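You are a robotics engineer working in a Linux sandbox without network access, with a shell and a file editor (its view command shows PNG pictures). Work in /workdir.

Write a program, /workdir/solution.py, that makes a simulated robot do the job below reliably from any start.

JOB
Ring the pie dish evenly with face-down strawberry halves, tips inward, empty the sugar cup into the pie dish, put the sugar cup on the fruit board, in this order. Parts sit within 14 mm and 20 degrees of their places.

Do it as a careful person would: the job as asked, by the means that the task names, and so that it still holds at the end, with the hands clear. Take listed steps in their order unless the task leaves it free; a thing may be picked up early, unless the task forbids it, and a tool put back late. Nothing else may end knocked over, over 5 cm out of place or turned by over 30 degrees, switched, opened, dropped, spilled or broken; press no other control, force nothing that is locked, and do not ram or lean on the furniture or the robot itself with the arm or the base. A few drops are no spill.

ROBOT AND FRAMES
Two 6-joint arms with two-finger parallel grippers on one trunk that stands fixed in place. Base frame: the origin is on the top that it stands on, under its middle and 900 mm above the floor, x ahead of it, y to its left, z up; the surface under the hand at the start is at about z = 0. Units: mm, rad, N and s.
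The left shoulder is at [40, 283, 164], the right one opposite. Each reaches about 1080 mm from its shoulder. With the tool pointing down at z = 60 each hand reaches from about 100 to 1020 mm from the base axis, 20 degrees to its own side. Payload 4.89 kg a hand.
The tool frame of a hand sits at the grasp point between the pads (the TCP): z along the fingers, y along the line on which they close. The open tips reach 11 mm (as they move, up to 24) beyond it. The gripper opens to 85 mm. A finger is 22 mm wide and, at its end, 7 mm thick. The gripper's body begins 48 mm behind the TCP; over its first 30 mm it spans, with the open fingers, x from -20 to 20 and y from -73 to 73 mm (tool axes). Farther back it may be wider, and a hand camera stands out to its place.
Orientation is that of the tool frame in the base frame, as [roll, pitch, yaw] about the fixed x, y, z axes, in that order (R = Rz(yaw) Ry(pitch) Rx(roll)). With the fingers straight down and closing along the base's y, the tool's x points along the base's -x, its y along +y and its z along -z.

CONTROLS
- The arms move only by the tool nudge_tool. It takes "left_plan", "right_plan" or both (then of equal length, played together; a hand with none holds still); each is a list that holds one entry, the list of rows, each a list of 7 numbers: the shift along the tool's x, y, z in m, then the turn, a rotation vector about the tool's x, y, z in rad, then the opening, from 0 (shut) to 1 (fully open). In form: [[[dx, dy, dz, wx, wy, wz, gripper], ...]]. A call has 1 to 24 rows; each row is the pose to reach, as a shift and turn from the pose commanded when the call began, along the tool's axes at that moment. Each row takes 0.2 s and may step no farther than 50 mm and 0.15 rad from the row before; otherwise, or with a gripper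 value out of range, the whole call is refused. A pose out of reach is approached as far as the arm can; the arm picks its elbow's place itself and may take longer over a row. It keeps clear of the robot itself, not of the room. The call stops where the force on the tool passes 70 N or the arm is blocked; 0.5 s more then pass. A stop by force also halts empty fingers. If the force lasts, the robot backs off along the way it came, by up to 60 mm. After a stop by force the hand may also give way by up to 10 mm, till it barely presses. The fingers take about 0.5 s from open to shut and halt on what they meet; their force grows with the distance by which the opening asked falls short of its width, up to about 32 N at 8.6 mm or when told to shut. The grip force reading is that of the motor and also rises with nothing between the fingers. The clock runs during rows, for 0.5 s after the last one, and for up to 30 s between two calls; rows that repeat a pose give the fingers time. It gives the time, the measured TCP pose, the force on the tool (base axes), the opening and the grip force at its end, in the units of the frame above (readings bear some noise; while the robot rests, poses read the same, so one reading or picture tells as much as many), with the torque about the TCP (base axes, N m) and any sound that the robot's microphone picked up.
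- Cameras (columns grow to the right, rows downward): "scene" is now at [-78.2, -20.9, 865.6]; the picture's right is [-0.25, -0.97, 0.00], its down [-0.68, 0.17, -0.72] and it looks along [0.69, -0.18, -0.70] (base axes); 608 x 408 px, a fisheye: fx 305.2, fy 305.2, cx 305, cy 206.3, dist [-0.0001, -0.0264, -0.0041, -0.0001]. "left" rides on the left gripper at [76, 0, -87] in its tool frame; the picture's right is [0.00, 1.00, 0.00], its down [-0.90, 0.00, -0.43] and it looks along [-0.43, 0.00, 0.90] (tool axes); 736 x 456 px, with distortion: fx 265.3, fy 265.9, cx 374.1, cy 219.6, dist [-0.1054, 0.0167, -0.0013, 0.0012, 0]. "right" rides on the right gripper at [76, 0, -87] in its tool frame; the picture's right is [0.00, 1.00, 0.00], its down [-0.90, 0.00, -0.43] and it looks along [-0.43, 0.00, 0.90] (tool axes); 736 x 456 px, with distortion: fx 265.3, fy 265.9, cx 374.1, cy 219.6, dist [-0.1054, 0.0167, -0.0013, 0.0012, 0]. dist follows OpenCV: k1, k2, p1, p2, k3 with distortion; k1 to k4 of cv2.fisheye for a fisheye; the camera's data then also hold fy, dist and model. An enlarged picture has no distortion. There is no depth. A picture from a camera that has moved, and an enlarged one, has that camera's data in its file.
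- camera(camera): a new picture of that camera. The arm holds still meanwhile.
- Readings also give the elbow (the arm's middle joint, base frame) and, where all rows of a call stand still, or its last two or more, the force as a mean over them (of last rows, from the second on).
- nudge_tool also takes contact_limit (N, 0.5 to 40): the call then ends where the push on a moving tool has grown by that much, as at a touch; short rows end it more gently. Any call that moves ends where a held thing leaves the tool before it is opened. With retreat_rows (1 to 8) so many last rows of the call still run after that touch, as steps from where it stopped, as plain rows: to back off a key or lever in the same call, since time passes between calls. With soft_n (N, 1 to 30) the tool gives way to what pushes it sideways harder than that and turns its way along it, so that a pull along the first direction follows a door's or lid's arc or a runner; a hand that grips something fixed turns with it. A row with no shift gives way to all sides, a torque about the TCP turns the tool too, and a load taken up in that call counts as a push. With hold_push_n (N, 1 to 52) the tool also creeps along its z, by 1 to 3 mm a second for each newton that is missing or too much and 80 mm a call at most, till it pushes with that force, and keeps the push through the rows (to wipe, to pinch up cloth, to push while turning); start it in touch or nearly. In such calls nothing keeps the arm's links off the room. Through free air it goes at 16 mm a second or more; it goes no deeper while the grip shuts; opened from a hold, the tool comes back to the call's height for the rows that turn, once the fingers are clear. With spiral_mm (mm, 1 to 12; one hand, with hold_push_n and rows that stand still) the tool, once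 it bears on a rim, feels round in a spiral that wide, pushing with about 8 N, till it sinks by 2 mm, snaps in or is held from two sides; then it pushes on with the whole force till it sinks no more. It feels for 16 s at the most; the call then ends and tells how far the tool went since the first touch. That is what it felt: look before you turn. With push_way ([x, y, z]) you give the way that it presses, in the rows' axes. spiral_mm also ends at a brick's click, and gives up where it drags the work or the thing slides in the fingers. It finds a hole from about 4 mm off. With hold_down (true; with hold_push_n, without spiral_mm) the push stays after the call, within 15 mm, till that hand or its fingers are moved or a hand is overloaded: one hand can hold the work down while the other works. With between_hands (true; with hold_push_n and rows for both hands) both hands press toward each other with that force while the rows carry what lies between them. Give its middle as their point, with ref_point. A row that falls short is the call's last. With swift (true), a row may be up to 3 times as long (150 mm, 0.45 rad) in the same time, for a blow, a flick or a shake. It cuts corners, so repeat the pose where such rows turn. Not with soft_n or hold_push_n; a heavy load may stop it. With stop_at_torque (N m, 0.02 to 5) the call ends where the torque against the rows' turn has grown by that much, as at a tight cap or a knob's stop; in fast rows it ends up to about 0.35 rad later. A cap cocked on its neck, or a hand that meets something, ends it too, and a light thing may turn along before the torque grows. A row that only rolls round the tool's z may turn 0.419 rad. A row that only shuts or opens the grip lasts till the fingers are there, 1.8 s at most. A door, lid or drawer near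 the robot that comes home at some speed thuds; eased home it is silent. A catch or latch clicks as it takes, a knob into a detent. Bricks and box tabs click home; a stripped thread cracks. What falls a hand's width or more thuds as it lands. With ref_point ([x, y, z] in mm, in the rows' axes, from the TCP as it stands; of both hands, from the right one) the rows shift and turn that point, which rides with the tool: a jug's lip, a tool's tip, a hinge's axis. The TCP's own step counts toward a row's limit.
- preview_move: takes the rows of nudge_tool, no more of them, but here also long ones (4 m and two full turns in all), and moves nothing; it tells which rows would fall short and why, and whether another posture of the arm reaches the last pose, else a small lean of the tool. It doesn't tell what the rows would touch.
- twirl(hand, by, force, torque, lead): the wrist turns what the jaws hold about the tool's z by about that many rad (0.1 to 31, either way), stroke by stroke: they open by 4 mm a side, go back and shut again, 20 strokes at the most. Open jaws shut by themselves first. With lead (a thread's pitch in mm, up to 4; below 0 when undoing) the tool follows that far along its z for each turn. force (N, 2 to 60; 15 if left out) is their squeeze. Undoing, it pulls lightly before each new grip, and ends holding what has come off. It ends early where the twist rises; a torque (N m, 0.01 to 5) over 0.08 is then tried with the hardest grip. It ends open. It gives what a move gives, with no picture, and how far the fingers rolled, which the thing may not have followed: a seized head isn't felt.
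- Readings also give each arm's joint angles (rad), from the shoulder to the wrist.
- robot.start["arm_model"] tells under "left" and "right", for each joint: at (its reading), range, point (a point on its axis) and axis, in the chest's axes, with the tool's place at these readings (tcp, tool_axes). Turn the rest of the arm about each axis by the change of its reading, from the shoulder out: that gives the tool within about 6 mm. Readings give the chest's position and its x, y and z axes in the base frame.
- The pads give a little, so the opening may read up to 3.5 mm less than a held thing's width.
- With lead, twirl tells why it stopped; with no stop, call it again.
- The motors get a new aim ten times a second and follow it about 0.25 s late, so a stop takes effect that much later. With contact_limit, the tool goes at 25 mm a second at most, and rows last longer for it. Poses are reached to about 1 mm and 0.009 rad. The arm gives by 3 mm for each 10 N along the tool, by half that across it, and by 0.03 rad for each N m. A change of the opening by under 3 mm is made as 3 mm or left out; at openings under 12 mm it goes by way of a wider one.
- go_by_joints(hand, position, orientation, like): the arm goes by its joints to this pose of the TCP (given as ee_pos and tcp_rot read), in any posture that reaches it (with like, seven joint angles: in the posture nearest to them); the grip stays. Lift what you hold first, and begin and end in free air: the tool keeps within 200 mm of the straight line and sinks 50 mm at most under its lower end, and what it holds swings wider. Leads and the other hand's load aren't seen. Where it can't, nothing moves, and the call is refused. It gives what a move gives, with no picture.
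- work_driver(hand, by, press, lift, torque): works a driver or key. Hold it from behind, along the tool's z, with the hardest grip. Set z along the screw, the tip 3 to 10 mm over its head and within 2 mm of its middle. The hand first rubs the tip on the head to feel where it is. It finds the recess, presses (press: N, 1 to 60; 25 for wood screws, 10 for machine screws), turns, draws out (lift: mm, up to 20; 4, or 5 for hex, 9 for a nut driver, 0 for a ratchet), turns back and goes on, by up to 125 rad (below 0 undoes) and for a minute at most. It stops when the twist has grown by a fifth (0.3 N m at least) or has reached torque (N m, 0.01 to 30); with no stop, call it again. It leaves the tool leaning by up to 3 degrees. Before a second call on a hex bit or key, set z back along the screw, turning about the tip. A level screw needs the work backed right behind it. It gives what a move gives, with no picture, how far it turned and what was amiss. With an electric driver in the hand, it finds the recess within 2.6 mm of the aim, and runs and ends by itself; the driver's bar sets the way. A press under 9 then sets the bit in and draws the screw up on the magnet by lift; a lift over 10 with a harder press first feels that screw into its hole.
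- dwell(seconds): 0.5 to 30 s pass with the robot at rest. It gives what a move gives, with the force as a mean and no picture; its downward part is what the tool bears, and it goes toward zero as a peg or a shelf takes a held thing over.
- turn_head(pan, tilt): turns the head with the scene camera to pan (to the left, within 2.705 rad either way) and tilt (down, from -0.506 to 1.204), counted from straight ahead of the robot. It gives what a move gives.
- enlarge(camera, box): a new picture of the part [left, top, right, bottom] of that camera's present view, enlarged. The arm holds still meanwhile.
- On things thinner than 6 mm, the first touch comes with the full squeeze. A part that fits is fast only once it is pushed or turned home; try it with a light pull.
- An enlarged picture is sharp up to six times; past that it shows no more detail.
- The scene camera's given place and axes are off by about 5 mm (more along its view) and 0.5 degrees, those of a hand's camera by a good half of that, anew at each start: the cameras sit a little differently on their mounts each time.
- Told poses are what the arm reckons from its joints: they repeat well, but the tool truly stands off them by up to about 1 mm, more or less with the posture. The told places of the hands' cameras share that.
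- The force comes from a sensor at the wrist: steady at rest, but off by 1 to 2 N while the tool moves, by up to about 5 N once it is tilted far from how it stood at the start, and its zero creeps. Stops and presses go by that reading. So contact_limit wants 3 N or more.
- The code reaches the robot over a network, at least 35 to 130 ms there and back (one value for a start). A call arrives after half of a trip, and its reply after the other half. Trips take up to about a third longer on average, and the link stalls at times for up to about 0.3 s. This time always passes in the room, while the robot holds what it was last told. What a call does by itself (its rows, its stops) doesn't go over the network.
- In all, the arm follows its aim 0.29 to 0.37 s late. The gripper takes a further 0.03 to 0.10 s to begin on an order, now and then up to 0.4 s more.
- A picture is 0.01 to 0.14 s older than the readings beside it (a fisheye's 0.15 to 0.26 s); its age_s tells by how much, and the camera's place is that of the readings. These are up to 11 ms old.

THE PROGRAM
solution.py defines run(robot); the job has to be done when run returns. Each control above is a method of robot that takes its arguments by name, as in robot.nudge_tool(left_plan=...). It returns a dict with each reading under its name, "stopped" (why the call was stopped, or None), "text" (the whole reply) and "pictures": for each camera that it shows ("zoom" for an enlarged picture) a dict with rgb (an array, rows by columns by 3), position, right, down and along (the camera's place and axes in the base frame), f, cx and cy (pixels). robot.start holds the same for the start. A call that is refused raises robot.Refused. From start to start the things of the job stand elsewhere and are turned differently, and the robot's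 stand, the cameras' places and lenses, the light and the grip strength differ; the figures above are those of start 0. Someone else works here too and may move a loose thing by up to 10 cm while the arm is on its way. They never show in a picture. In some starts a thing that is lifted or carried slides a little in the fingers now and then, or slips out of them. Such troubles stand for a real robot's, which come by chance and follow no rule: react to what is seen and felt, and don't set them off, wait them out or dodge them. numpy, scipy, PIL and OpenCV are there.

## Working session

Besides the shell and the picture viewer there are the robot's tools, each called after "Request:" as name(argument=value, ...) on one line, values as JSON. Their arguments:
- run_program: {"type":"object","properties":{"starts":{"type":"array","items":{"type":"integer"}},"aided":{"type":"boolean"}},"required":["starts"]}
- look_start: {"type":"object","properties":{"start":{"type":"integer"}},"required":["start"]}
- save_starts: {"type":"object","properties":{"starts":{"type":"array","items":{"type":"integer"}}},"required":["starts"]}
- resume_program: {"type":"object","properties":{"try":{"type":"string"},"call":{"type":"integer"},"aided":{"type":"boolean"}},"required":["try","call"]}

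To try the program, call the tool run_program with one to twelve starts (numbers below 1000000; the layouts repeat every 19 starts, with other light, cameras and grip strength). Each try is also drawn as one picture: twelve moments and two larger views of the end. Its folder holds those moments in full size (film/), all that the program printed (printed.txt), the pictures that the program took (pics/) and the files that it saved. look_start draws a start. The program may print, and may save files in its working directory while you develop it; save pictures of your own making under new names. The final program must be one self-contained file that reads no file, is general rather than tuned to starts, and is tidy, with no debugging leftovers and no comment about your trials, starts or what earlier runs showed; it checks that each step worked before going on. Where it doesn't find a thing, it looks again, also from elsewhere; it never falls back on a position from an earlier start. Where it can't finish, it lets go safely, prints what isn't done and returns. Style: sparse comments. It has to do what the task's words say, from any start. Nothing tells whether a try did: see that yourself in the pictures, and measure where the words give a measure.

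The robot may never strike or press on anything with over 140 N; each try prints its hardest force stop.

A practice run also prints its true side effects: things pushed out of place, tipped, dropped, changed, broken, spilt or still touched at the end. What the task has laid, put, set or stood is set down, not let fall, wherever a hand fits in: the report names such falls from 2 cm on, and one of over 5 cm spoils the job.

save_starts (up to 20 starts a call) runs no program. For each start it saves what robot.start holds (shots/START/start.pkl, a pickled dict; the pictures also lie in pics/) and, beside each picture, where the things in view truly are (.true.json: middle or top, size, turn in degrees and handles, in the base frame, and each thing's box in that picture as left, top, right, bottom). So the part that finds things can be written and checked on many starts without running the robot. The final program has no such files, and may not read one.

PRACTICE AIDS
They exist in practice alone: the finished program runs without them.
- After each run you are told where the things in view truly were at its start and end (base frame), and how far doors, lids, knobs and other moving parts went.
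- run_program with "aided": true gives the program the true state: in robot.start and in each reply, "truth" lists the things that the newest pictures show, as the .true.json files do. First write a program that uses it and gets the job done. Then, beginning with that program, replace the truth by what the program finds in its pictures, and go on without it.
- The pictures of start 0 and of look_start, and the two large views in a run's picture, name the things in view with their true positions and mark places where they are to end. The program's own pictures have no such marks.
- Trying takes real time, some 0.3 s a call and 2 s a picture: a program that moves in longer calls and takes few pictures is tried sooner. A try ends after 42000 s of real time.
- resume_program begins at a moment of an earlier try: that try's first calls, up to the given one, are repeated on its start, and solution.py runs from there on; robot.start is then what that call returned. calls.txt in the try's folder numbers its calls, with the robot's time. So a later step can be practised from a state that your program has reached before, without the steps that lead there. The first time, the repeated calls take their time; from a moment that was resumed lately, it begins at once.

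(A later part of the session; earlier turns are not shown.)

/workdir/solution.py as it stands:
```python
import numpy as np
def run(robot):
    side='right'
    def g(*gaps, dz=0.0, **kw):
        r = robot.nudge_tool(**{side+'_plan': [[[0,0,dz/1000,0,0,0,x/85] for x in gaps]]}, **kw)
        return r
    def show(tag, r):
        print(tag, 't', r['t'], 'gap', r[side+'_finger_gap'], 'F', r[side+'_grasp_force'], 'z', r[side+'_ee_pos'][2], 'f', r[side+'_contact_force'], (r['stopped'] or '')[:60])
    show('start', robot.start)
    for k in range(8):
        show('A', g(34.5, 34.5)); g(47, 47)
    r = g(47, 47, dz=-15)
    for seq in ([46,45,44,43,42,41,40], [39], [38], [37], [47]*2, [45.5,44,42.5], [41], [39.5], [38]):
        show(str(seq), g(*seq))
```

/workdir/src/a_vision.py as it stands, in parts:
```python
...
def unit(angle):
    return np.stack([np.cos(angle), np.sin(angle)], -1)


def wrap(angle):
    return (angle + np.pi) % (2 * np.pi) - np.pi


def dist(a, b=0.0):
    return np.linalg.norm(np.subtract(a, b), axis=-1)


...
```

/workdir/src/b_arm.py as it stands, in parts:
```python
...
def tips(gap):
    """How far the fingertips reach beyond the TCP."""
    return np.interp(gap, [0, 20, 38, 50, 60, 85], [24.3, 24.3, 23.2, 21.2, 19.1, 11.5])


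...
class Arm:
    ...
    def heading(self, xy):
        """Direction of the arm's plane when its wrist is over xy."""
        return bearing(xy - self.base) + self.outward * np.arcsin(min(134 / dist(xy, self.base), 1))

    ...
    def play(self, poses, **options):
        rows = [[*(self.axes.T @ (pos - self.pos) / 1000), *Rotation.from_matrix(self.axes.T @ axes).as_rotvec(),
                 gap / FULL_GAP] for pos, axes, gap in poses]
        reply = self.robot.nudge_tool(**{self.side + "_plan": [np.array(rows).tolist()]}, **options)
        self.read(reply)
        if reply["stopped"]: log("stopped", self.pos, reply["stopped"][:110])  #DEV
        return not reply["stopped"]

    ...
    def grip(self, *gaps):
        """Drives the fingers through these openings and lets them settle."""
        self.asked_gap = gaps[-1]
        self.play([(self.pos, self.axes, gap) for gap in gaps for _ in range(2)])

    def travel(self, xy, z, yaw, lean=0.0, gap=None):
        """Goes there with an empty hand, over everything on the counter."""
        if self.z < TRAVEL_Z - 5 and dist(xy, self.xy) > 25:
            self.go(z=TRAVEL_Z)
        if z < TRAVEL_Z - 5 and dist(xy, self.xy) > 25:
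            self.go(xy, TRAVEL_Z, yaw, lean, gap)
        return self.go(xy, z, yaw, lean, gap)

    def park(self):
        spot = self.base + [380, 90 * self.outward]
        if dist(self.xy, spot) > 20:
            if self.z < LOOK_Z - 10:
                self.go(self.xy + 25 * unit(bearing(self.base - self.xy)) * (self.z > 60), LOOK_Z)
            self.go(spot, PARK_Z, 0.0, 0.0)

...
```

Request:
resume_program(try="008_start4", call=53, aided=true)

```text
start 4: the program ran to its end; ended at 109 s after 26 calls; force stops 0; side effects: halved berry broken; picture: runs/009_start4/film.png
truly, at the start (base frame, mm): pie dish middle [656.0, -333.0, 20.0], turned 87.0 degrees; strawberry half middle [707.0, -126.0, 21.0], turned 119.0 degrees; strawberry half middle [707.0, -65.0, 21.0], turned -90.0 degrees; strawberry half middle [681.0, -7.0, 21.0], turned 95.0 degrees; strawberry half middle [668.0, 58.0, 21.0], turned 77.0 degrees; strawberry half middle [635.0, -111.0, 21.0], turned -50.0 degrees; strawberry half middle [609.0, -50.0, 21.0], turned 87.0 degrees; strawberry half middle [609.0, 12.0, 21.0], turned -51.0 degrees; sugar cup middle [631.0, -503.0, 17.0], turned 151.0 degrees; fruit board middle [655.0, -43.0, 6.0], turned 102.0 degrees; strawberry top middle [459.0, 81.0, 21.0], turned -116.0 degrees; strawberry top middle [484.0, 81.0, 13.0], turned -98.0 degrees; strawberry top middle [473.0, 137.0, 10.0], turned -101.0 degrees; strawberry top middle [446.0, 109.0, 10.0], turned -96.0 degrees; strawberry top middle [421.0, 79.0, 11.0], turned -111.0 degrees; clamshell lid middle [415.0, 96.0, 13.0], turned to 180.0 degrees (shut 0.0, open 180.0)
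truly, at the end (base frame, mm): pie dish middle [656.0, -333.0, 20.0], turned 87.0 degrees; strawberry half middle [707.0, -126.0, 21.0], turned 119.0 degrees; strawberry half middle [707.0, -65.0, 21.0], turned -90.0 degrees; strawberry half middle [681.0, -7.0, 21.0], turned 95.0 degrees; strawberry half middle [668.0, 58.0, 21.0], turned 77.0 degrees; strawberry half middle [635.0, -111.0, 21.0], turned -50.0 degrees; strawberry half middle [708.0, -340.0, 14.0], turned 85.0 degrees; strawberry half middle [609.0, 12.0, 21.0], turned -51.0 degrees; sugar cup middle [631.0, -503.0, 17.0], turned 151.0 degrees; fruit board middle [655.0, -43.0, 6.0], turned 102.0 degrees; scraps tub lid middle [649.0, 500.0, 135.0], turned to -0.0 degrees (shut 0.0, open 108.0); strawberry top middle [484.0, 81.0, 13.0], turned -98.0 degrees; strawberry slice middle [394.0, -184.0, 60.0], turned 86.0 degrees; strawberry top middle [459.0, 81.0, 21.0], turned -116.0 degrees; tablespoon middle [405.0, -96.0, 28.0], turned -178.0 degrees; scraps tub middle [650.0, 500.0, 64.0], turned -90.0 degrees
truly, parts that move: clamshell lid turns from 0 (shut) to 180 (open) degrees: 180 at the start, 180 to 180 on the way, 180 at the end; scraps tub lid turns from 0 (shut) to 108 (open) degrees: -0 at the start, -0 to -0 on the way, -0 at the end
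start t 75.3 gap 46.8 F 0.0 z 36.1 f [0.2, 0.2, -1.0] 
A t 76.7 gap 36.8 F 0.1 z 36.0 f [0.2, 0.2, -0.8] stopped in row 2 (right hand): the held thing left the tool;
A t 79.2 gap 34.9 F 0.1 z 36.0 f [0.2, 0.0, -0.9] 
A t 81.8 gap 34.9 F 0.1 z 35.9 f [0.2, -0.2, -0.9] 
A t 84.1 gap 34.9 F 0.1 z 35.9 f [0.3, 0.3, -1.0] 
A t 86.7 gap 34.9 F 0.1 z 35.9 f [0.4, -0.3, -1.0] 
A t 89.3 gap 34.9 F 0.1 z 35.9 f [0.2, 0.0, -1.1] 
A t 91.8 gap 34.9 F 0.1 z 35.8 f [0.3, 0.0, -0.9] 
A t 94.4 gap 34.9 F 0.0 z 35.8 f [0.4, -0.2, -1.2] 
[46, 45, 44, 43, 42, 41, 40] t 98.8 gap 40.7 F 0.0 z 50.9 f [0.2, -0.9, -0.1] 
[39] t 99.7 gap 40.7 F 0.0 z 50.9 f [0.2, -1.0, -0.4] 
[38] t 101.2 gap 37.7 F 0.1 z 50.9 f [-0.1, -1.0, -0.3] 
[37] t 102.1 gap 37.7 F 0.2 z 50.9 f [-0.1, -0.8, -0.2] 
[47, 47] t 103.4 gap 46.8 F 0.1 z 50.9 f [-0.2, -0.9, -0.3] 
[45.5, 44, 42.5] t 104.6 gap 42.8 F 0.1 z 50.8 f [0.0, -0.9, -0.1] 
[41] t 106.2 gap 40.0 F 0.0 z 50.8 f [0.1, -0.8, -0.2] 
[39.5] t 107.0 gap 40.0 F 0.2 z 50.8 f [-0.3, -0.8, 0.1] 
[38] t 108.6 gap 36.8 F 0.0 z 50.8 f [-0.1, -1.0, -0.1]
```

```bash
cd /workdir && cat > exp2.py <<'EOF'
import numpy as np
from scipy.spatial.transform import Rotation
def run(robot):
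    side=SIDE
    rng=np.random.default_rng(1)
    st=dict(off=np.zeros(4))
    def g(*gaps, to=None, **kw):
        d=np.zeros(4) if to is None else to-st['off']
        if to is not None: st['off']=to
        return robot.nudge_tool(**{side+'_plan': [[[d[0]/1000,d[1]/1000,-d[2]/1000,0,0,d[3],x/85] for x in gaps]]}, **kw)
    w=W0; out=open('exp.txt','w')
    for k in range(N):
        name,h=PLAN[k%len(PLAN)]
        to=np.array([rng.uniform(-2,2),rng.uniform(-1.5,1.5),h,rng.uniform(-0.06,0.06)])
        if name=='A':
            g(w+11,w+11); g(w+11,to=to); r=g(w-1.6,w-1.6)
        elif name=='B':
            g(w+11,w+11); g(w+11,to=to); r=g(w+4.6,w+1.5,w-1.6,w-1.6)
        gap,F=r[side+'_finger_gap'],r[side+'_grasp_force']
        est=gap+F/4.3
        print(k,name,h,np.round(to,2),'cmd',round(w-1.6,1),'gap',gap,'F',F,'est',round(est,1),'fz',r[side+'_contact_force'][2],'STOP' if r['stopped'] else '',file=out,flush=True)
        if F>0.8: w=min(w,est+0.3)
        else: w-=1.2
        if w<22: break
SIDE='right'; W0=36.1; N=48; PLAN=[('B',0),('B',2),('A',2),('A',0)]
EOF
cp exp2.py solution.py
```

```text
(no output)
```

Request:
resume_program(try="008_start4", call=53)

```text
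start 4: the program ran to its end; ended at 252 s after 144 calls; force stops 0; side effects: halved berry broken; halved berry is still touched; picture: runs/010_start4/film.png
truly, at the start (base frame, mm): pie dish middle [656.0, -333.0, 20.0], turned 87.0 degrees; strawberry half middle [707.0, -126.0, 21.0], turned 119.0 degrees; strawberry half middle [707.0, -65.0, 21.0], turned -90.0 degrees; strawberry half middle [681.0, -7.0, 21.0], turned 95.0 degrees; strawberry half middle [668.0, 58.0, 21.0], turned 77.0 degrees; strawberry half middle [635.0, -111.0, 21.0], turned -50.0 degrees; strawberry half middle [609.0, -50.0, 21.0], turned 87.0 degrees; strawberry half middle [609.0, 12.0, 21.0], turned -51.0 degrees; sugar cup middle [631.0, -503.0, 17.0], turned 151.0 degrees; fruit board middle [655.0, -43.0, 6.0], turned 102.0 degrees; strawberry top middle [459.0, 81.0, 21.0], turned -116.0 degrees; strawberry top middle [484.0, 81.0, 13.0], turned -98.0 degrees; strawberry top middle [473.0, 137.0, 10.0], turned -101.0 degrees; strawberry top middle [446.0, 109.0, 10.0], turned -96.0 degrees; strawberry top middle [421.0, 79.0, 11.0], turned -111.0 degrees; clamshell lid middle [415.0, 96.0, 13.0], turned to 180.0 degrees (shut 0.0, open 180.0)
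truly, at the end (base frame, mm): pie dish middle [656.0, -333.0, 20.0], turned 87.0 degrees; strawberry half middle [704.0, -130.0, 21.0], turned 120.0 degrees; strawberry half middle [707.0, -65.0, 21.0], turned -90.0 degrees; strawberry half middle [681.0, -7.0, 21.0], turned 95.0 degrees; strawberry half middle [668.0, 58.0, 21.0], turned 77.0 degrees; strawberry half middle [635.0, -111.0, 21.0], turned -50.0 degrees; strawberry half middle [708.0, -340.0, 14.0], turned 85.0 degrees; strawberry half middle [609.0, 12.0, 21.0], turned -51.0 degrees; fruit board middle [655.0, -43.0, 6.0], turned 102.0 degrees; scraps tub lid middle [649.0, 500.0, 135.0], turned to -0.0 degrees (shut 0.0, open 108.0); strawberry top middle [484.0, 81.0, 13.0], turned -98.0 degrees; strawberry slice middle [394.0, -184.0, 60.0], turned 86.0 degrees; strawberry top middle [459.0, 81.0, 21.0], turned -116.0 degrees; tablespoon middle [405.0, -96.0, 28.0], turned -178.0 degrees; scraps tub middle [650.0, 500.0, 64.0], turned -90.0 degrees; tea towel middle [345.0, 502.0, 3.0], its own corners [[178.0, 616.0, 1.0], [180.0, 611.0, 3.0], [187.0, 612.0, 4.0], [192.0, 612.0, 6.0]], 27% lying open
truly, parts that move: clamshell lid turns from 0 (shut) to 180 (open) degrees: 180 at the start, 180 to 180 on the way, 180 at the end; scraps tub lid turns from 0 (shut) to 108 (open) degrees: -0 at the start, -0 to -0 on the way, -0 at the end
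```

```bash
cd /workdir && cat runs/010_start4/exp.txt
```

```text
0 B 0 [ 0.05  1.35  0.   -0.04] cmd 34.5 gap 34.9 F 0.2 est 34.9 fz -0.6 STOP
1 B 2 [ 1.79 -0.56  2.   -0.01] cmd 33.3 gap 32.8 F 0.0 est 32.8 fz -0.7 
2 A 2 [ 1.31 -0.27  2.    0.01] cmd 32.1 gap 32.1 F 0.1 est 32.1 fz -0.6 
3 A 0 [-1.89  0.76  0.    0.  ] cmd 30.9 gap 32.1 F 3.3 est 32.9 fz 0.9 
4 B 0 [-0.68  0.87  0.   -0.02] cmd 30.9 gap 32.1 F 3.7 est 33.0 fz 0.2 
5 B 2 [-0.19 -1.1   2.   -0.01] cmd 30.9 gap 31.2 F 2.1 est 31.7 fz -0.4 
6 A 2 [-1.19 -0.71  2.    0.03] cmd 30.4 gap 31.2 F 2.6 est 31.8 fz -0.5 
7 A 0 [-0.88 -0.04  0.    0.06] cmd 30.4 gap 30.0 F 0.0 est 30.0 fz -0.2 STOP
8 B 0 [1.85 0.67 0.   0.  ] cmd 29.2 gap 29.5 F 1.6 est 29.9 fz -0.1 
9 B 2 [-0.89 -1.02  2.    0.06] cmd 28.6 gap 28.8 F 0.3 est 28.9 fz 0.1 
10 A 2 [ 0.06 -1.15  2.    0.01] cmd 27.4 gap 27.2 F 0.1 est 27.2 fz 0.2 STOP
11 A 0 [1.11 0.34 0.   0.05] cmd 26.2 gap 27.6 F 3.4 est 28.4 fz 1.1 
12 B 0 [-1.84  0.09  0.   -0.  ] cmd 26.2 gap 27.6 F 3.4 est 28.4 fz 0.5 
13 B 2 [-1.75  0.42  2.    0.04] cmd 26.2 gap 26.7 F 1.8 est 27.1 fz -0.1 
14 A 2 [ 0.37 -0.72  2.    0.04] cmd 25.8 gap 26.7 F 2.8 est 27.4 fz 0.2 
15 A 0 [0.04 0.03 0.   0.03] cmd 25.8 gap 27.2 F 6.2 est 28.6 fz 0.5 
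16 B 0 [-1.41  0.96  0.    0.02] cmd 25.8 gap 27.6 F 5.3 est 28.8 fz -0.1 
17 B 2 [ 1.15 -0.93  2.    0.04] cmd 25.8 gap 26.7 F 2.5 est 27.3 fz -0.1 
18 A 2 [-1.23 -1.26  2.    0.04] cmd 25.8 gap 26.7 F 3.2 est 27.4 fz -0.6 
19 A 0 [ 1.45  1.13  0.   -0.  ] cmd 25.8 gap 27.2 F 6.3 est 28.7 fz 1.1 
20 B 0 [-0.9  -1.48  0.    0.02] cmd 25.8 gap 27.2 F 5.3 est 28.4 fz -0.6 
21 B 2 [ 0.88  1.01  2.   -0.03] cmd 25.8 gap 26.7 F 2.9 est 27.4 fz -0.5 
22 A 2 [-1.14  0.42  2.    0.04] cmd 25.8 gap 26.7 F 2.8 est 27.4 fz 0.2 
23 A 0 [ 1.85 -1.05  0.   -0.  ] cmd 25.8 gap 27.2 F 5.4 est 28.5 fz 0.8 
24 B 0 [ 1.58 -0.23  0.    0.01] cmd 25.8 gap 27.6 F 4.7 est 28.7 fz -0.5 
25 B 2 [-1.9   0.52  2.    0.05] cmd 25.8 gap 26.5 F 1.0 est 26.7 fz -0.5 STOP
26 A 2 [1.31 1.16 2.   0.02] cmd 25.4 gap 26.5 F 3.2 est 27.2 fz 0.6 
27 A 0 [-1.02  0.81  0.   -0.03] cmd 25.4 gap 27.2 F 6.3 est 28.7 fz -0.3 
28 B 0 [ 1.33 -1.31  0.    0.04] cmd 25.4 gap 26.7 F 4.0 est 27.6 fz 0.2 
29 B 2 [-1.34 -0.37  2.   -0.02] cmd 25.4 gap 26.5 F 2.7 est 27.1 fz 0.1 
30 A 2 [ 0.77 -0.96  2.   -0.01] cmd 25.4 gap 26.5 F 3.2 est 27.2 fz 1.3 
31 A 0 [-1.98 -0.71  0.   -0.01] cmd 25.4 gap 26.7 F 5.9 est 28.1 fz 0.4 
32 B 0 [-1.58  0.4   0.   -0.01] cmd 25.4 gap 26.7 F 4.4 est 27.7 fz 0.1 
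33 B 2 [ 0.9   0.46  2.   -0.01] cmd 25.4 gap 26.5 F 2.6 est 27.1 fz -0.3 
34 A 2 [1.47 0.4  2.   0.04] cmd 25.4 gap 26.5 F 3.4 est 27.3 fz 0.1 
35 A 0 [-0.63  0.13  0.   -0.04] cmd 25.4 gap 26.7 F 5.4 est 28.0 fz -0.2 
36 B 0 [ 1.98 -0.77  0.   -0.03] cmd 25.4 gap 26.7 F 5.0 est 27.9 fz -0.4 
37 B 2 [-1.71 -0.73  2.    0.03] cmd 25.4 gap 26.5 F 1.9 est 26.9 fz -0.2 
38 A 2 [ 0.79 -1.11  2.   -0.01] cmd 25.4 gap 26.5 F 3.7 est 27.4 fz 0.2 
39 A 0 [-0.32  0.49  0.   -0.01] cmd 25.4 gap 26.7 F 6.1 est 28.1 fz 0.6 
40 B 0 [0.35 1.02 0.   0.03] cmd 25.4 gap 26.7 F 5.6 est 28.0 fz 0.3 
41 B 2 [-0.54 -0.15  2.   -0.02] cmd 25.4 gap 26.5 F 2.4 est 27.1 fz -0.5 
42 A 2 [-1.56 -0.89  2.   -0.03] cmd 25.4 gap 26.5 F 3.1 est 27.2 fz -0.1 
43 A 0 [-0.74 -0.56  0.    0.01] cmd 25.4 gap 26.7 F 5.7 est 28.0 fz 0.9 
44 B 0 [1.89 0.82 0.   0.03] cmd 25.4 gap 26.7 F 4.8 est 27.8 fz -0.1 
45 B 2 [1.04 0.29 2.   0.05] cmd 25.4 gap 26.5 F 2.6 est 27.1 fz 0.6 
46 A 2 [ 0.76  0.    2.   -0.05] cmd 25.4 gap 26.5 F 3.7 est 27.4 fz -0.1 
47 A 0 [-0.05 -0.86  0.   -0.04] cmd 25.4 gap 26.7 F 5.2 est 27.9 fz 0.8 
```

```bash
cd /workdir && cat > exp3.py <<'EOF'
import numpy as np
from scipy.spatial.transform import Rotation
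def run(robot):
    side='right'
    rng=np.random.default_rng(1)
    S=dict(r=robot.start)
    p0=np.array(robot.start[side+'_ee_pos']); R0=Rotation.from_euler('xyz',robot.start[side+'_tcp_rot'])
    def go(to,gap,step=40,**kw):
        p=np.array(S['r'][side+'_ee_pos']); R=Rotation.from_euler('xyz',S['r'][side+'_tcp_rot'])
        goal=p0+R0.apply([to[0],to[1],-to[2]]); d=R.inv().apply(goal-p); w=(R.inv()*R0*Rotation.from_rotvec([0,0,to[3]])).as_rotvec()
        n=int(np.linalg.norm(d)/step)+1
        S['r']=robot.nudge_tool(**{side+'_plan': [[[*(d*(i+1)/n/1000),*(w*(i+1)/n),gap/85] for i in range(n)]]}, **kw)
        return S['r']
    out=open('exp.txt','w')
    def s(r): return f"gap {r[side+'_finger_gap']} F {r[side+'_grasp_force']} h {r[side+'_ee_pos'][2]-p0[2]+0.7:.1f} fz {r[side+'_contact_force'][2]} {'STOP' if r['stopped'] else ''}{'LEFT' if 'left the' in (r['stopped'] or '') else ''}"
    for k in range(18):
        gap,lim=PLAN[k%len(PLAN)]
        x,y,a=rng.uniform(-2,2),rng.uniform(-1.5,1.5),rng.uniform(-0.06,0.06)
        go([x,y,8,a],47)
        r1=go([x,y,8,a],gap)
        r2=go([x,y,-4,a],gap,step=1.0,contact_limit=lim)
        r3=go([x,y,20,a],gap,step=10)
        r4=go([x,y,-3,a],gap,step=1.5,contact_limit=3)
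        print(k,gap,lim,'|',s(r1),'|',s(r2),'|',s(r3),'|',s(r4),file=out,flush=True)
        h=r4[side+'_ee_pos'][2]-p0[2]
        go([x,y,h,a],42)
PLAN=[(33.5,5),(33.5,8),(32,5),(32,8),(34.5,5),(34.5,8)]
EOF
cp exp3.py solution.py
```

```text
(no output)
```

Request:
resume_program(try="008_start4", call=53)

```text
start 4: the program ran to its end; ended at 292 s after 108 calls; force stops 0; side effects: halved berry broken; picture: runs/011_start4/film.png
truly, at the start (base frame, mm): pie dish middle [656.0, -333.0, 20.0], turned 87.0 degrees; strawberry half middle [707.0, -126.0, 21.0], turned 119.0 degrees; strawberry half middle [707.0, -65.0, 21.0], turned -90.0 degrees; strawberry half middle [681.0, -7.0, 21.0], turned 95.0 degrees; strawberry half middle [668.0, 58.0, 21.0], turned 77.0 degrees; strawberry half middle [635.0, -111.0, 21.0], turned -50.0 degrees; strawberry half middle [609.0, -50.0, 21.0], turned 87.0 degrees; strawberry half middle [609.0, 12.0, 21.0], turned -51.0 degrees; sugar cup middle [631.0, -503.0, 17.0], turned 151.0 degrees; fruit board middle [655.0, -43.0, 6.0], turned 102.0 degrees; strawberry top middle [459.0, 81.0, 21.0], turned -116.0 degrees; strawberry top middle [484.0, 81.0, 13.0], turned -98.0 degrees; strawberry top middle [473.0, 137.0, 10.0], turned -101.0 degrees; strawberry top middle [446.0, 109.0, 10.0], turned -96.0 degrees; strawberry top middle [421.0, 79.0, 11.0], turned -111.0 degrees; clamshell lid middle [415.0, 96.0, 13.0], turned to 180.0 degrees (shut 0.0, open 180.0)
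truly, at the end (base frame, mm): pie dish middle [656.0, -333.0, 20.0], turned 87.0 degrees; strawberry half middle [701.0, -131.0, 21.0], turned 118.0 degrees; strawberry half middle [707.0, -65.0, 21.0], turned -90.0 degrees; strawberry half middle [681.0, -7.0, 21.0], turned 96.0 degrees; strawberry half middle [668.0, 58.0, 21.0], turned 77.0 degrees; strawberry half middle [635.0, -111.0, 21.0], turned -50.0 degrees; strawberry half middle [708.0, -340.0, 14.0], turned 85.0 degrees; strawberry half middle [609.0, 12.0, 21.0], turned -51.0 degrees; fruit board middle [655.0, -43.0, 6.0], turned 102.0 degrees; scraps tub lid middle [649.0, 500.0, 135.0], turned to -0.0 degrees (shut 0.0, open 108.0); strawberry top middle [484.0, 81.0, 13.0], turned -98.0 degrees; strawberry slice middle [394.0, -184.0, 60.0], turned 86.0 degrees; strawberry top middle [459.0, 81.0, 21.0], turned -116.0 degrees; tablespoon middle [405.0, -96.0, 28.0], turned -178.0 degrees; scraps tub middle [650.0, 500.0, 64.0], turned -90.0 degrees; tea towel middle [345.0, 502.0, 3.0], its own corners [[178.0, 616.0, 1.0], [180.0, 611.0, 3.0], [187.0, 612.0, 4.0], [192.0, 612.0, 6.0]], 27% lying open
truly, parts that move: clamshell lid turns from 0 (shut) to 180 (open) degrees: 180 at the start, 180 to 180 on the way, 180 at the end; scraps tub lid turns from 0 (shut) to 108 (open) degrees: -0 at the start, -0 to -0 on the way, -0 at the end
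```

```bash
cd /workdir && cat runs/011_start4/exp.txt
```

```text
0 33.5 5 | gap 34.0 F 0.1 h 8.4 fz 0.1  | gap 33.6 F 0.7 h 1.0 fz -0.2 STOP | gap 34.0 F 2.2 h 21.3 fz -0.5  | gap 34.4 F 2.7 h 0.3 fz 0.3 STOP
1 33.5 8 | gap 34.0 F 0.0 h 8.7 fz -0.3  | gap 34.4 F 2.9 h -0.2 fz 6.4  | gap 34.4 F 2.9 h 17.6 fz -0.7  | gap 34.4 F 2.6 h -0.0 fz 1.0 STOP
2 32 5 | gap 32.1 F 0.1 h 8.5 fz -0.6  | gap 32.8 F 2.3 h 3.0 fz -0.3 STOP | gap 32.8 F 2.1 h 21.3 fz 0.2  | gap 32.8 F 2.7 h 2.8 fz 0.4 STOP
3 32 8 | gap 31.6 F 0.1 h 8.7 fz -0.4  | gap 32.8 F 3.7 h 2.3 fz 0.7 STOP | gap 32.8 F 3.4 h 21.0 fz -0.7  | gap 32.8 F 3.5 h 2.2 fz 0.9 STOP
4 34.5 5 | gap 34.4 F 0.1 h 9.3 fz -0.3  | gap 34.9 F 1.4 h -0.1 fz 1.3 STOP | gap 34.9 F 0.8 h 19.4 fz -0.6  | gap 34.9 F 1.1 h -0.2 fz 1.4 STOP
5 34.5 8 | gap 34.9 F 0.1 h 8.6 fz 0.0  | gap 35.1 F 0.9 h -0.2 fz 6.7  | gap 35.1 F 0.4 h 17.9 fz -0.2  | gap 35.1 F 1.1 h -0.1 fz 0.6 STOP
6 33.5 5 | gap 34.0 F 0.1 h 8.4 fz -0.2  | gap 34.4 F 2.3 h 0.4 fz 1.1 STOP | gap 33.6 F 0.1 h 20.7 fz -0.6  | gap 34.0 F 1.0 h 1.8 fz 0.4 STOP
7 33.5 8 | gap 34.0 F 0.0 h 8.5 fz -0.4  | gap 34.4 F 2.4 h -0.2 fz 7.0  | gap 34.4 F 3.1 h 17.5 fz -0.2  | gap 34.4 F 2.9 h -0.0 fz 1.0 STOP
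8 32 5 | gap 32.1 F 0.0 h 9.6 fz -0.4  | gap 32.8 F 2.9 h 2.7 fz -0.2 STOP | gap 32.8 F 1.8 h 20.8 fz -0.8  | gap 32.8 F 2.2 h 2.4 fz 0.7 STOP
9 32 8 | gap 31.6 F 0.1 h 8.6 fz 0.6  | gap 32.8 F 3.7 h 1.9 fz 0.6 STOP | gap 32.8 F 3.6 h 21.1 fz -0.7  | gap 32.8 F 3.8 h 1.7 fz 0.1 STOP
10 34.5 5 | gap 34.4 F 0.0 h 8.6 fz -0.2  | gap 34.9 F 0.7 h -0.1 fz 1.9 STOP | gap 34.9 F 0.8 h 20.4 fz -1.1  | gap 34.9 F 1.0 h -0.2 fz 1.2 STOP
11 34.5 8 | gap 34.9 F 0.0 h 8.7 fz -0.1  | gap 35.1 F 1.3 h -0.2 fz 6.1  | gap 34.9 F 0.1 h 18.2 fz -0.2  | gap 34.9 F 0.2 h -0.0 fz 0.9 STOP
12 33.5 5 | gap 34.0 F 0.1 h 8.6 fz -0.3  | gap 36.0 F 0.2 h 0.2 fz 0.8 STOP | gap 33.6 F 0.0 h 20.9 fz -0.5  | gap 33.6 F 0.1 h -0.1 fz 1.0 STOP
13 33.5 8 | gap 33.6 F 0.0 h 9.0 fz 0.1  | gap 33.6 F 0.1 h 0.1 fz 1.4 STOP | gap 33.6 F 0.1 h 20.5 fz -0.5  | gap 33.6 F 0.0 h -0.2 fz 0.7 STOP
14 32 5 | gap 31.6 F 0.1 h 8.7 fz -0.7  | gap 32.3 F 2.5 h 1.2 fz 0.4 STOP | gap 32.3 F 2.3 h 20.9 fz -0.9  | gap 32.8 F 2.8 h 0.6 fz 0.5 STOP
15 32 8 | gap 32.3 F 0.1 h 9.2 fz -0.5  | gap 32.8 F 3.0 h 0.1 fz 0.6 STOP | gap 32.8 F 2.9 h 20.7 fz -0.5  | gap 32.8 F 3.1 h 0.2 fz 0.6 STOP
16 34.5 5 | gap 34.4 F 0.0 h 9.4 fz -0.9  | gap 34.4 F 0.1 h 0.1 fz 0.7 STOP | gap 34.4 F 0.1 h 20.7 fz -1.0  | gap 34.4 F 0.1 h -0.1 fz 0.5 STOP
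17 34.5 8 | gap 34.4 F 0.0 h 8.7 fz -0.6  | gap 34.9 F 0.1 h -0.3 fz 6.1  | gap 34.9 F 0.1 h 17.6 fz -1.5  | gap 34.9 F 0.0 h -0.1 fz 0.6 STOP
```

```bash
cd /workdir && cat > exp4_tail.py <<'EOF'

def log(*a): pass
def run(robot):
    arms=[Arm(robot,'left'),Arm(robot,'right')]
    T=[t for t in robot.start['truth'] if t['name']=='strawberry half']
    mid=np.mean([t['centre'][:2] for t in T],0)
    arm=min(arms,key=lambda a:dist(a.base,mid))
    for o in arms:
        if o is not arm: o.park()
    rng=np.random.default_rng(int(abs(mid[0]*7)))
    out=open('exp.txt','w'); ground=None
    for t,cfg in zip(T,[CFG[i] for i in rng.permutation(len(CFG))]):
        xy=np.array(t['centre'][:2],float); tip=np.radians(t['yaw']+90)
        yaw=min((tip,tip+np.pi),key=lambda y:abs(wrap(y-arm.heading(xy))))
        p=xy-cfg['back']*unit(tip); lean=cfg.get('lean',0.0)
        arm.travel(p,70,yaw,gap=47)
        arm.go(p,12+tips(47)+5,yaw,0.0,step=8); arm.go(p,12+tips(47)-4,yaw,0.0,step=1.5,touch=3)
        ground=arm.z-tips(47)
        w=cfg['w']; res=[]; dents=0; top=0
        for k in range(N):
            y=yaw+rng.uniform(-.05,.05); q=p+rng.uniform(-1.5,1.5)*unit(tip)+rng.uniform(-1,1)*unit(tip+np.pi/2)
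            z=ground+tips(34)*np.cos(lean)+11*abs(np.sin(lean))+cfg['h']
            q=q+tips(34)*np.sin(lean)*unit(y)
            if cfg['mode']=='close':
                arm.go(q,z,y,lean,gap=44); arm.asked_gap=w
                ok=arm.play([(arm.pos,arm.axes,w)]*2)
            else:
                arm.go(q,z+6,y,lean,gap=44,step=10); arm.grip(w)
                arm.go(q,z-5,y,lean,step=1.0,touch=cfg['lim']); ok=True
            est=arm.gap+arm.squeeze/4.3+0.65*(arm.z-z)
            res.append(f"{est:.1f}/{arm.squeeze:.0f}{'' if ok else 'S'}")
            arm.grip(44)
            top=max(top,est) if k<3 else top
            if not ok or (k>=3 and est<top-1.6 and arm.squeeze<1) : 
                break
        print(cfg,'n',len(res),' '.join(res),file=out,flush=True)
        arm.go(z=70)
N=20
CFG=[dict(mode='close',h=0.7,back=7.5,w=34.2),
     dict(mode='close',h=3,back=7.5,w=32.7),
     dict(mode='close',h=6,back=7.5,w=30.7),
     dict(mode='close',h=3,back=11,w=32.7),
     dict(mode='close',h=0.7,back=7.5,w=34.0,lean=0.25),
     dict(mode='wedge',h=3,back=7.5,w=32,lim=6),
     dict(mode='wedge',h=6,back=7.5,w=30,lim=6)]
EOF
cat src/a_vision.py src/b_arm.py exp4_tail.py > solution.py
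```

```text
(no output)
```

Request:
run_program(starts=[4,2,7], aided=true)

```text
start 4: the program ran to its end; ended at 404 s after 302 calls; force stops 0; side effects: halved berry broken; halved berry broken; picture: runs/012_start4/film.png
truly, at the start (base frame, mm): pie dish middle [656.0, -333.0, 20.0], turned 87.0 degrees; strawberry half middle [707.0, -126.0, 21.0], turned 119.0 degrees; strawberry half middle [707.0, -65.0, 21.0], turned -90.0 degrees; strawberry half middle [681.0, -7.0, 21.0], turned 95.0 degrees; strawberry half middle [668.0, 58.0, 21.0], turned 77.0 degrees; strawberry half middle [635.0, -111.0, 21.0], turned -50.0 degrees; strawberry half middle [609.0, -50.0, 21.0], turned 87.0 degrees; strawberry half middle [609.0, 12.0, 21.0], turned -51.0 degrees; sugar cup middle [631.0, -503.0, 17.0], turned 151.0 degrees; fruit board middle [655.0, -43.0, 6.0], turned 102.0 degrees; strawberry top middle [459.0, 81.0, 21.0], turned -116.0 degrees; strawberry top middle [484.0, 81.0, 13.0], turned -98.0 degrees; strawberry top middle [473.0, 137.0, 10.0], turned -101.0 degrees; strawberry top middle [446.0, 109.0, 10.0], turned -96.0 degrees; strawberry top middle [421.0, 79.0, 11.0], turned -111.0 degrees; clamshell lid middle [415.0, 96.0, 13.0], turned to 180.0 degrees (shut 0.0, open 180.0)
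truly, at the end (base frame, mm): pie dish middle [656.0, -333.0, 20.0], turned 87.0 degrees; strawberry half middle [707.0, -127.0, 21.0], turned 119.0 degrees; strawberry half middle [709.0, -65.0, 21.0], turned -90.0 degrees; strawberry half middle [681.0, -8.0, 21.0], turned 95.0 degrees; strawberry half middle [672.0, 59.0, 21.0], turned 75.0 degrees; strawberry half middle [635.0, -111.0, 21.0], turned -50.0 degrees; strawberry half middle [602.0, -49.0, 21.0], turned 87.0 degrees; strawberry half middle [610.0, 14.0, 21.0], turned -49.0 degrees; sugar cup middle [631.0, -503.0, 17.0], turned 151.0 degrees; fruit board middle [655.0, -43.0, 6.0], turned 102.0 degrees; strawberry top middle [484.0, 81.0, 13.0], turned -98.0 degrees; strawberry top middle [459.0, 81.0, 21.0], turned -116.0 degrees; strawberry top middle [473.0, 137.0, 10.0], turned -101.0 degrees; strawberry top middle [446.0, 109.0, 10.0], turned -96.0 degrees; strawberry top middle [421.0, 79.0, 11.0], turned -111.0 degrees; clamshell lid middle [415.0, 96.0, 13.0], turned to 180.0 degrees (shut 0.0, open 180.0)
truly, parts that move: clamshell lid turns from 0 (shut) to 180 (open) degrees: 180 at the start, 180 to 180 on the way, 180 at the end; scraps tub lid turns from 0 (shut) to 108 (open) degrees: -0 at the start, -0 to -0 on the way, -0 at the end; kitchen scale tare button slides from 0 (shut) to 2 (open) mm: -0 at the start, -0 to -0 on the way, -0 at the end

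start 2: the program ran to its end; ended at 404 s after 292 calls; force stops 0; side effects: halved berry broken; halved berry broken; halved berry broken; picture: runs/012_start2/film.png
truly, at the start (base frame, mm): pie dish middle [670.0, -65.0, 20.0], turned 147.0 degrees; strawberry half middle [624.0, 346.0, 21.0], turned -70.0 degrees; strawberry half middle [613.0, 285.0, 21.0], turned 81.0 degrees; strawberry half middle [630.0, 224.0, 21.0], turned -94.0 degrees; strawberry half middle [632.0, 157.0, 21.0], turned -113.0 degrees; strawberry half middle [692.0, 319.0, 21.0], turned 121.0 degrees; strawberry half middle [708.0, 255.0, 21.0], turned -102.0 degrees; strawberry half middle [698.0, 193.0, 21.0], turned 119.0 degrees; sugar cup middle [629.0, -306.0, 17.0], turned 166.0 degrees; fruit board middle [661.0, 255.0, 6.0], turned -87.0 degrees; strawberry slice middle [385.0, -48.0, 70.0], turned -155.0 degrees; strawberry slice middle [383.0, -73.0, 54.0], turned -47.0 degrees; strawberry slice middle [394.0, -34.0, 60.0], turned 86.0 degrees; strawberry slice middle [372.0, -55.0, 60.0], turned 126.0 degrees; strawberry slice middle [366.0, -78.0, 55.0], turned -32.0 degrees; strawberry slice middle [393.0, -56.0, 48.0], turned -38.0 degrees
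truly, at the end (base frame, mm): pie dish middle [670.0, -65.0, 20.0], turned 147.0 degrees; strawberry half middle [624.0, 345.0, 21.0], turned -70.0 degrees; strawberry half middle [613.0, 285.0, 21.0], turned 82.0 degrees; strawberry half middle [631.0, 223.0, 21.0], turned -94.0 degrees; strawberry half middle [632.0, 158.0, 21.0], turned -113.0 degrees; strawberry half middle [691.0, 318.0, 21.0], turned 124.0 degrees; strawberry half middle [707.0, 255.0, 21.0], turned -102.0 degrees; strawberry half middle [698.0, 194.0, 21.0], turned 119.0 degrees; sugar cup middle [629.0, -306.0, 17.0], turned 166.0 degrees; fruit board middle [661.0, 255.0, 6.0], turned -87.0 degrees; strawberry top middle [484.0, 231.0, 13.0], turned -98.0 degrees; strawberry top middle [459.0, 231.0, 21.0], turned -116.0 degrees; strawberry top middle [473.0, 287.0, 10.0], turned -101.0 degrees; strawberry top middle [446.0, 259.0, 10.0], turned -96.0 degrees; strawberry top middle [421.0, 229.0, 11.0], turned -111.0 degrees; clamshell lid middle [415.0, 246.0, 13.0], turned to 180.0 degrees (shut 0.0, open 180.0)
truly, parts that move: kitchen scale tare button slides from 0 (shut) to 2 (open) mm: -0 at the start, -0 to -0 on the way, -0 at the end; clamshell lid turns from 0 (shut) to 180 (open) degrees: 180 at the start, 180 to 180 on the way, 180 at the end

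start 7: the program ran to its end; ended at 496 s after 344 calls; force stops 0; side effects: none; picture: runs/012_start7/film.png
truly, at the start (base frame, mm): pie dish middle [645.0, -116.0, 20.0], turned 24.0 degrees; strawberry half middle [631.0, 168.0, 21.0], turned 98.0 degrees; strawberry half middle [653.0, 226.0, 21.0], turned -111.0 degrees; strawberry half middle [650.0, 289.0, 21.0], turned 75.0 degrees; strawberry half middle [660.0, 354.0, 21.0], turned 56.0 degrees; strawberry half middle [569.0, 208.0, 21.0], turned -71.0 degrees; strawberry half middle [567.0, 274.0, 21.0], turned 66.0 degrees; strawberry half middle [589.0, 333.0, 21.0], turned -72.0 degrees; sugar cup middle [555.0, -313.0, 17.0], turned -112.0 degrees; fruit board middle [612.0, 265.0, 6.0], turned 81.0 degrees; strawberry top middle [409.0, 281.0, 21.0], turned -116.0 degrees; strawberry top middle [434.0, 281.0, 13.0], turned -98.0 degrees; strawberry slice middle [335.0, 2.0, 70.0], turned -155.0 degrees; strawberry slice middle [333.0, -23.0, 54.0], turned -47.0 degrees; strawberry slice middle [316.0, -28.0, 55.0], turned -32.0 degrees; strawberry slice middle [343.0, -6.0, 48.0], turned -38.0 degrees
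truly, at the end (base frame, mm): pie dish middle [645.0, -116.0, 20.0], turned 24.0 degrees; strawberry half middle [628.0, 169.0, 21.0], turned 99.0 degrees; strawberry half middle [655.0, 226.0, 21.0], turned -109.0 degrees; strawberry half middle [649.0, 288.0, 21.0], turned 74.0 degrees; strawberry half middle [664.0, 352.0, 21.0], turned 55.0 degrees; strawberry half middle [570.0, 208.0, 21.0], turned -71.0 degrees; strawberry half middle [566.0, 275.0, 21.0], turned 67.0 degrees; strawberry half middle [588.0, 332.0, 21.0], turned -71.0 degrees; sugar cup middle [555.0, -313.0, 17.0], turned -112.0 degrees; fruit board middle [612.0, 265.0, 6.0], turned 81.0 degrees; strawberry top middle [434.0, 281.0, 13.0], turned -98.0 degrees; strawberry top middle [423.0, 337.0, 10.0], turned -101.0 degrees; strawberry top middle [409.0, 281.0, 21.0], turned -116.0 degrees; strawberry top middle [396.0, 309.0, 10.0], turned -96.0 degrees; strawberry middle [398.0, 406.0, 15.0], turned 76.0 degrees; strawberry top middle [371.0, 279.0, 11.0], turned -111.0 degrees
truly, parts that move: kitchen scale tare button slides from 0 (shut) to 2 (open) mm: -0 at the start, -0 to -0 on the way, -0 at the end; clamshell lid turns from 0 (shut) to 180 (open) degrees: 180 at the start, 180 to 180 on the way, 180 at the end
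```

```bash
cd /workdir && cat runs/012_start*/exp.txt | sort
```

```text
{'mode': 'close', 'h': 0.7, 'back': 7.5, 'w': 34.0, 'lean': 0.25} n 20 33.8/1 34.1/0 34.2/0 34.2/0 34.2/1 34.3/1 34.8/0 34.0/0 34.7/0 34.2/1 34.6/0 34.6/0 33.9/0 34.6/0 34.6/0 34.0/1 34.3/0 34.5/0 34.2/0 34.2/0
{'mode': 'close', 'h': 0.7, 'back': 7.5, 'w': 34.0, 'lean': 0.25} n 20 34.0/0 34.9/0 34.3/0 34.9/0 34.2/0 34.8/0 34.6/0 33.9/0 34.5/0 34.3/0 34.5/0 34.4/0 34.2/0 34.9/0 34.2/0 34.7/0 34.6/0 33.9/0 34.5/0 34.3/0
{'mode': 'close', 'h': 0.7, 'back': 7.5, 'w': 34.0, 'lean': 0.25} n 20 35.0/2 34.7/1 35.1/0 34.4/0 34.4/0 34.7/0 34.9/1 34.6/2 34.5/1 34.9/0 34.4/0 34.7/0 34.3/0 34.2/1 34.6/1 34.4/0 34.2/0 34.7/0 34.2/0 34.4/0
{'mode': 'close', 'h': 0.7, 'back': 7.5, 'w': 34.2} n 2 35.1/3 34.6/0S
{'mode': 'close', 'h': 0.7, 'back': 7.5, 'w': 34.2} n 3 35.7/2 35.9/3 36.7/0S
{'mode': 'close', 'h': 0.7, 'back': 7.5, 'w': 34.2} n 3 35.7/3 35.8/2 34.7/4S
{'mode': 'close', 'h': 3, 'back': 11, 'w': 32.7} n 11 34.2/2 34.0/2 34.3/2 34.2/3 34.2/3 34.4/2 34.1/3 34.0/3 34.0/2 34.3/3 35.0/0S
{'mode': 'close', 'h': 3, 'back': 11, 'w': 32.7} n 2 34.1/3 32.5/0S
{'mode': 'close', 'h': 3, 'back': 11, 'w': 32.7} n 6 34.3/3 34.5/2 34.5/4 34.3/2 34.3/2 32.8/0S
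{'mode': 'close', 'h': 3, 'back': 7.5, 'w': 32.7} n 1 32.4/0S
{'mode': 'close', 'h': 3, 'back': 7.5, 'w': 32.7} n 1 33.1/0S
{'mode': 'close', 'h': 3, 'back': 7.5, 'w': 32.7} n 20 34.3/3 34.6/3 34.2/2 34.2/2 34.2/2 34.4/4 34.1/2 34.2/3 34.1/2 34.2/3 34.3/3 34.3/3 34.1/2 34.2/2 34.3/3 34.3/3 34.1/3 34.1/3 34.7/2 35.1/0S
{'mode': 'close', 'h': 6, 'back': 7.5, 'w': 30.7} n 1 30.8/0S
{'mode': 'close', 'h': 6, 'back': 7.5, 'w': 30.7} n 1 31.4/0S
{'mode': 'close', 'h': 6, 'back': 7.5, 'w': 30.7} n 5 32.1/3 32.2/3 32.1/3 32.2/3 30.8/0S
{'mode': 'wedge', 'h': 3, 'back': 7.5, 'w': 32, 'lim': 6} n 18 34.5/3 34.6/2 34.9/4 34.1/2 34.3/3 34.0/3 34.6/4 34.8/4 34.3/2 36.3/11 34.1/2 34.7/4 34.6/2 34.6/3 34.5/3 34.5/2 34.5/0 31.5/3
{'mode': 'wedge', 'h': 3, 'back': 7.5, 'w': 32, 'lim': 6} n 18 34.7/3 34.7/2 34.4/4 34.2/3 34.2/3 34.5/2 42.8/0 34.4/3 34.3/2 34.3/2 34.3/4 34.4/2 34.2/3 34.8/2 34.0/3 34.5/2 34.4/4 30.7/0
{'mode': 'wedge', 'h': 3, 'back': 7.5, 'w': 32, 'lim': 6} n 20 34.7/2 34.7/1 34.2/2 34.9/0 34.6/2 34.4/2 34.5/2 34.3/1 34.7/0 34.3/1 35.1/10 35.2/10 34.6/2 35.4/0 34.4/1 35.0/0 34.0/2 34.3/2 34.0/1 34.6/2
{'mode': 'wedge', 'h': 6, 'back': 7.5, 'w': 30, 'lim': 6} n 20 32.0/1 32.0/1 31.9/0 32.3/1 32.0/0 31.9/1 32.0/1 32.4/1 32.2/0 32.1/1 31.7/0 32.2/1 32.5/1 31.9/1 31.9/0 32.1/1 32.1/1 32.4/2 32.0/1 32.5/0
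{'mode': 'wedge', 'h': 6, 'back': 7.5, 'w': 30, 'lim': 6} n 20 32.3/1 32.4/1 31.8/1 32.1/1 32.7/2 32.0/0 32.5/2 32.5/1 32.4/2 31.9/1 32.1/1 32.6/2 31.8/1 32.2/1 32.5/1 32.5/1 32.0/1 32.1/1 32.4/1 31.9/1
{'mode': 'wedge', 'h': 6, 'back': 7.5, 'w': 30, 'lim': 6} n 20 32.3/1 32.5/1 32.2/2 32.3/1 32.0/0 31.8/1 32.5/1 32.3/1 32.6/2 34.9/21 32.4/2 32.2/2 32.5/1 32.3/1 32.6/1 31.9/1 32.7/1 30.9/11 32.1/2 32.2/1
```

```bash
cd /workdir && cat > exp5_tail.py <<'EOF'

def log(*a): pass
def run(robot):
    arms=[Arm(robot,'left'),Arm(robot,'right')]
    T=[t for t in robot.start['truth'] if t['name']=='strawberry half']
    mid=np.mean([t['centre'][:2] for t in T],0)
    arm=min(arms,key=lambda a:dist(a.base,mid))
    for o in arms:
        if o is not arm: o.park()
    rng=np.random.default_rng(int(abs(mid[0]*7)))
    out=open('exp.txt','w'); ground=None
    for t,cfg in zip(T,[CFG[i] for i in rng.permutation(len(CFG))]):
        xy=np.array(t['centre'][:2],float); tip=np.radians(t['yaw']+90)
        yaw=min((tip,tip+np.pi),key=lambda y:abs(wrap(y-arm.heading(xy))))
        p=xy-cfg['back']*unit(tip); lean=cfg.get('lean',0.0)*(-1 if yaw==tip else 1)
        arm.travel(p,70,yaw,gap=47)
        arm.go(p,12+tips(47)+5,yaw,0.0,step=8); arm.go(p,12+tips(47)-4,yaw,0.0,step=1.5,touch=3)
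        ground=arm.z-tips(47)
        arm.go(p,arm.z+6,yaw,0.0)
        w=cfg['w']; res=[]; dents=0; top=0
        for k in range(N):
            y=yaw+rng.uniform(-.05,.05); q=p+rng.uniform(-1.5,1.5)*unit(tip)+rng.uniform(-1,1)*unit(tip+np.pi/2)
            z=ground+tips(34)*np.cos(lean)+11*abs(np.sin(lean))+cfg['h']
            q=q+tips(34)*np.sin(lean)*unit(y)
            arm.go(q,z,y,lean,gap=44); arm.asked_gap=w
            ok=arm.play([(arm.pos,arm.axes,w)]*2)
            est=arm.gap+arm.squeeze/4.3+0.65*(arm.z-z)
            res.append(f"{est:.1f}/{arm.squeeze:.0f}{'' if ok else 'S'}")
            w+=np.clip((arm.squeeze-cfg.get('F',3))/3,-1,1)
            arm.grip(44)
            if not ok: break
        print(list(cfg.values()),'n',len(res),' '.join(res[:3]),'..',' '.join(res[3:][-7:]),file=out,flush=True)
        arm.go(z=70)
N=20
CFG=[dict(h=0.7,back=2,w=34,lean=0.25),
     dict(h=0.7,back=7.5,w=33,lean=0.25),
     dict(h=0.7,back=7.5,w=33.6,lean=0.1),
     dict(h=0.7,back=18,w=33.5,lean=-0.25),
     dict(h=0.7,back=2,w=33.5,lean=0.45),
     dict(h=0.7,back=7.5,w=35,lean=0,F=1.2),
     dict(h=0.7,back=-3,w=33.5,lean=0.25)]
EOF
cat src/a_vision.py src/b_arm.py exp5_tail.py > solution.py
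```

```text
(no output)
```

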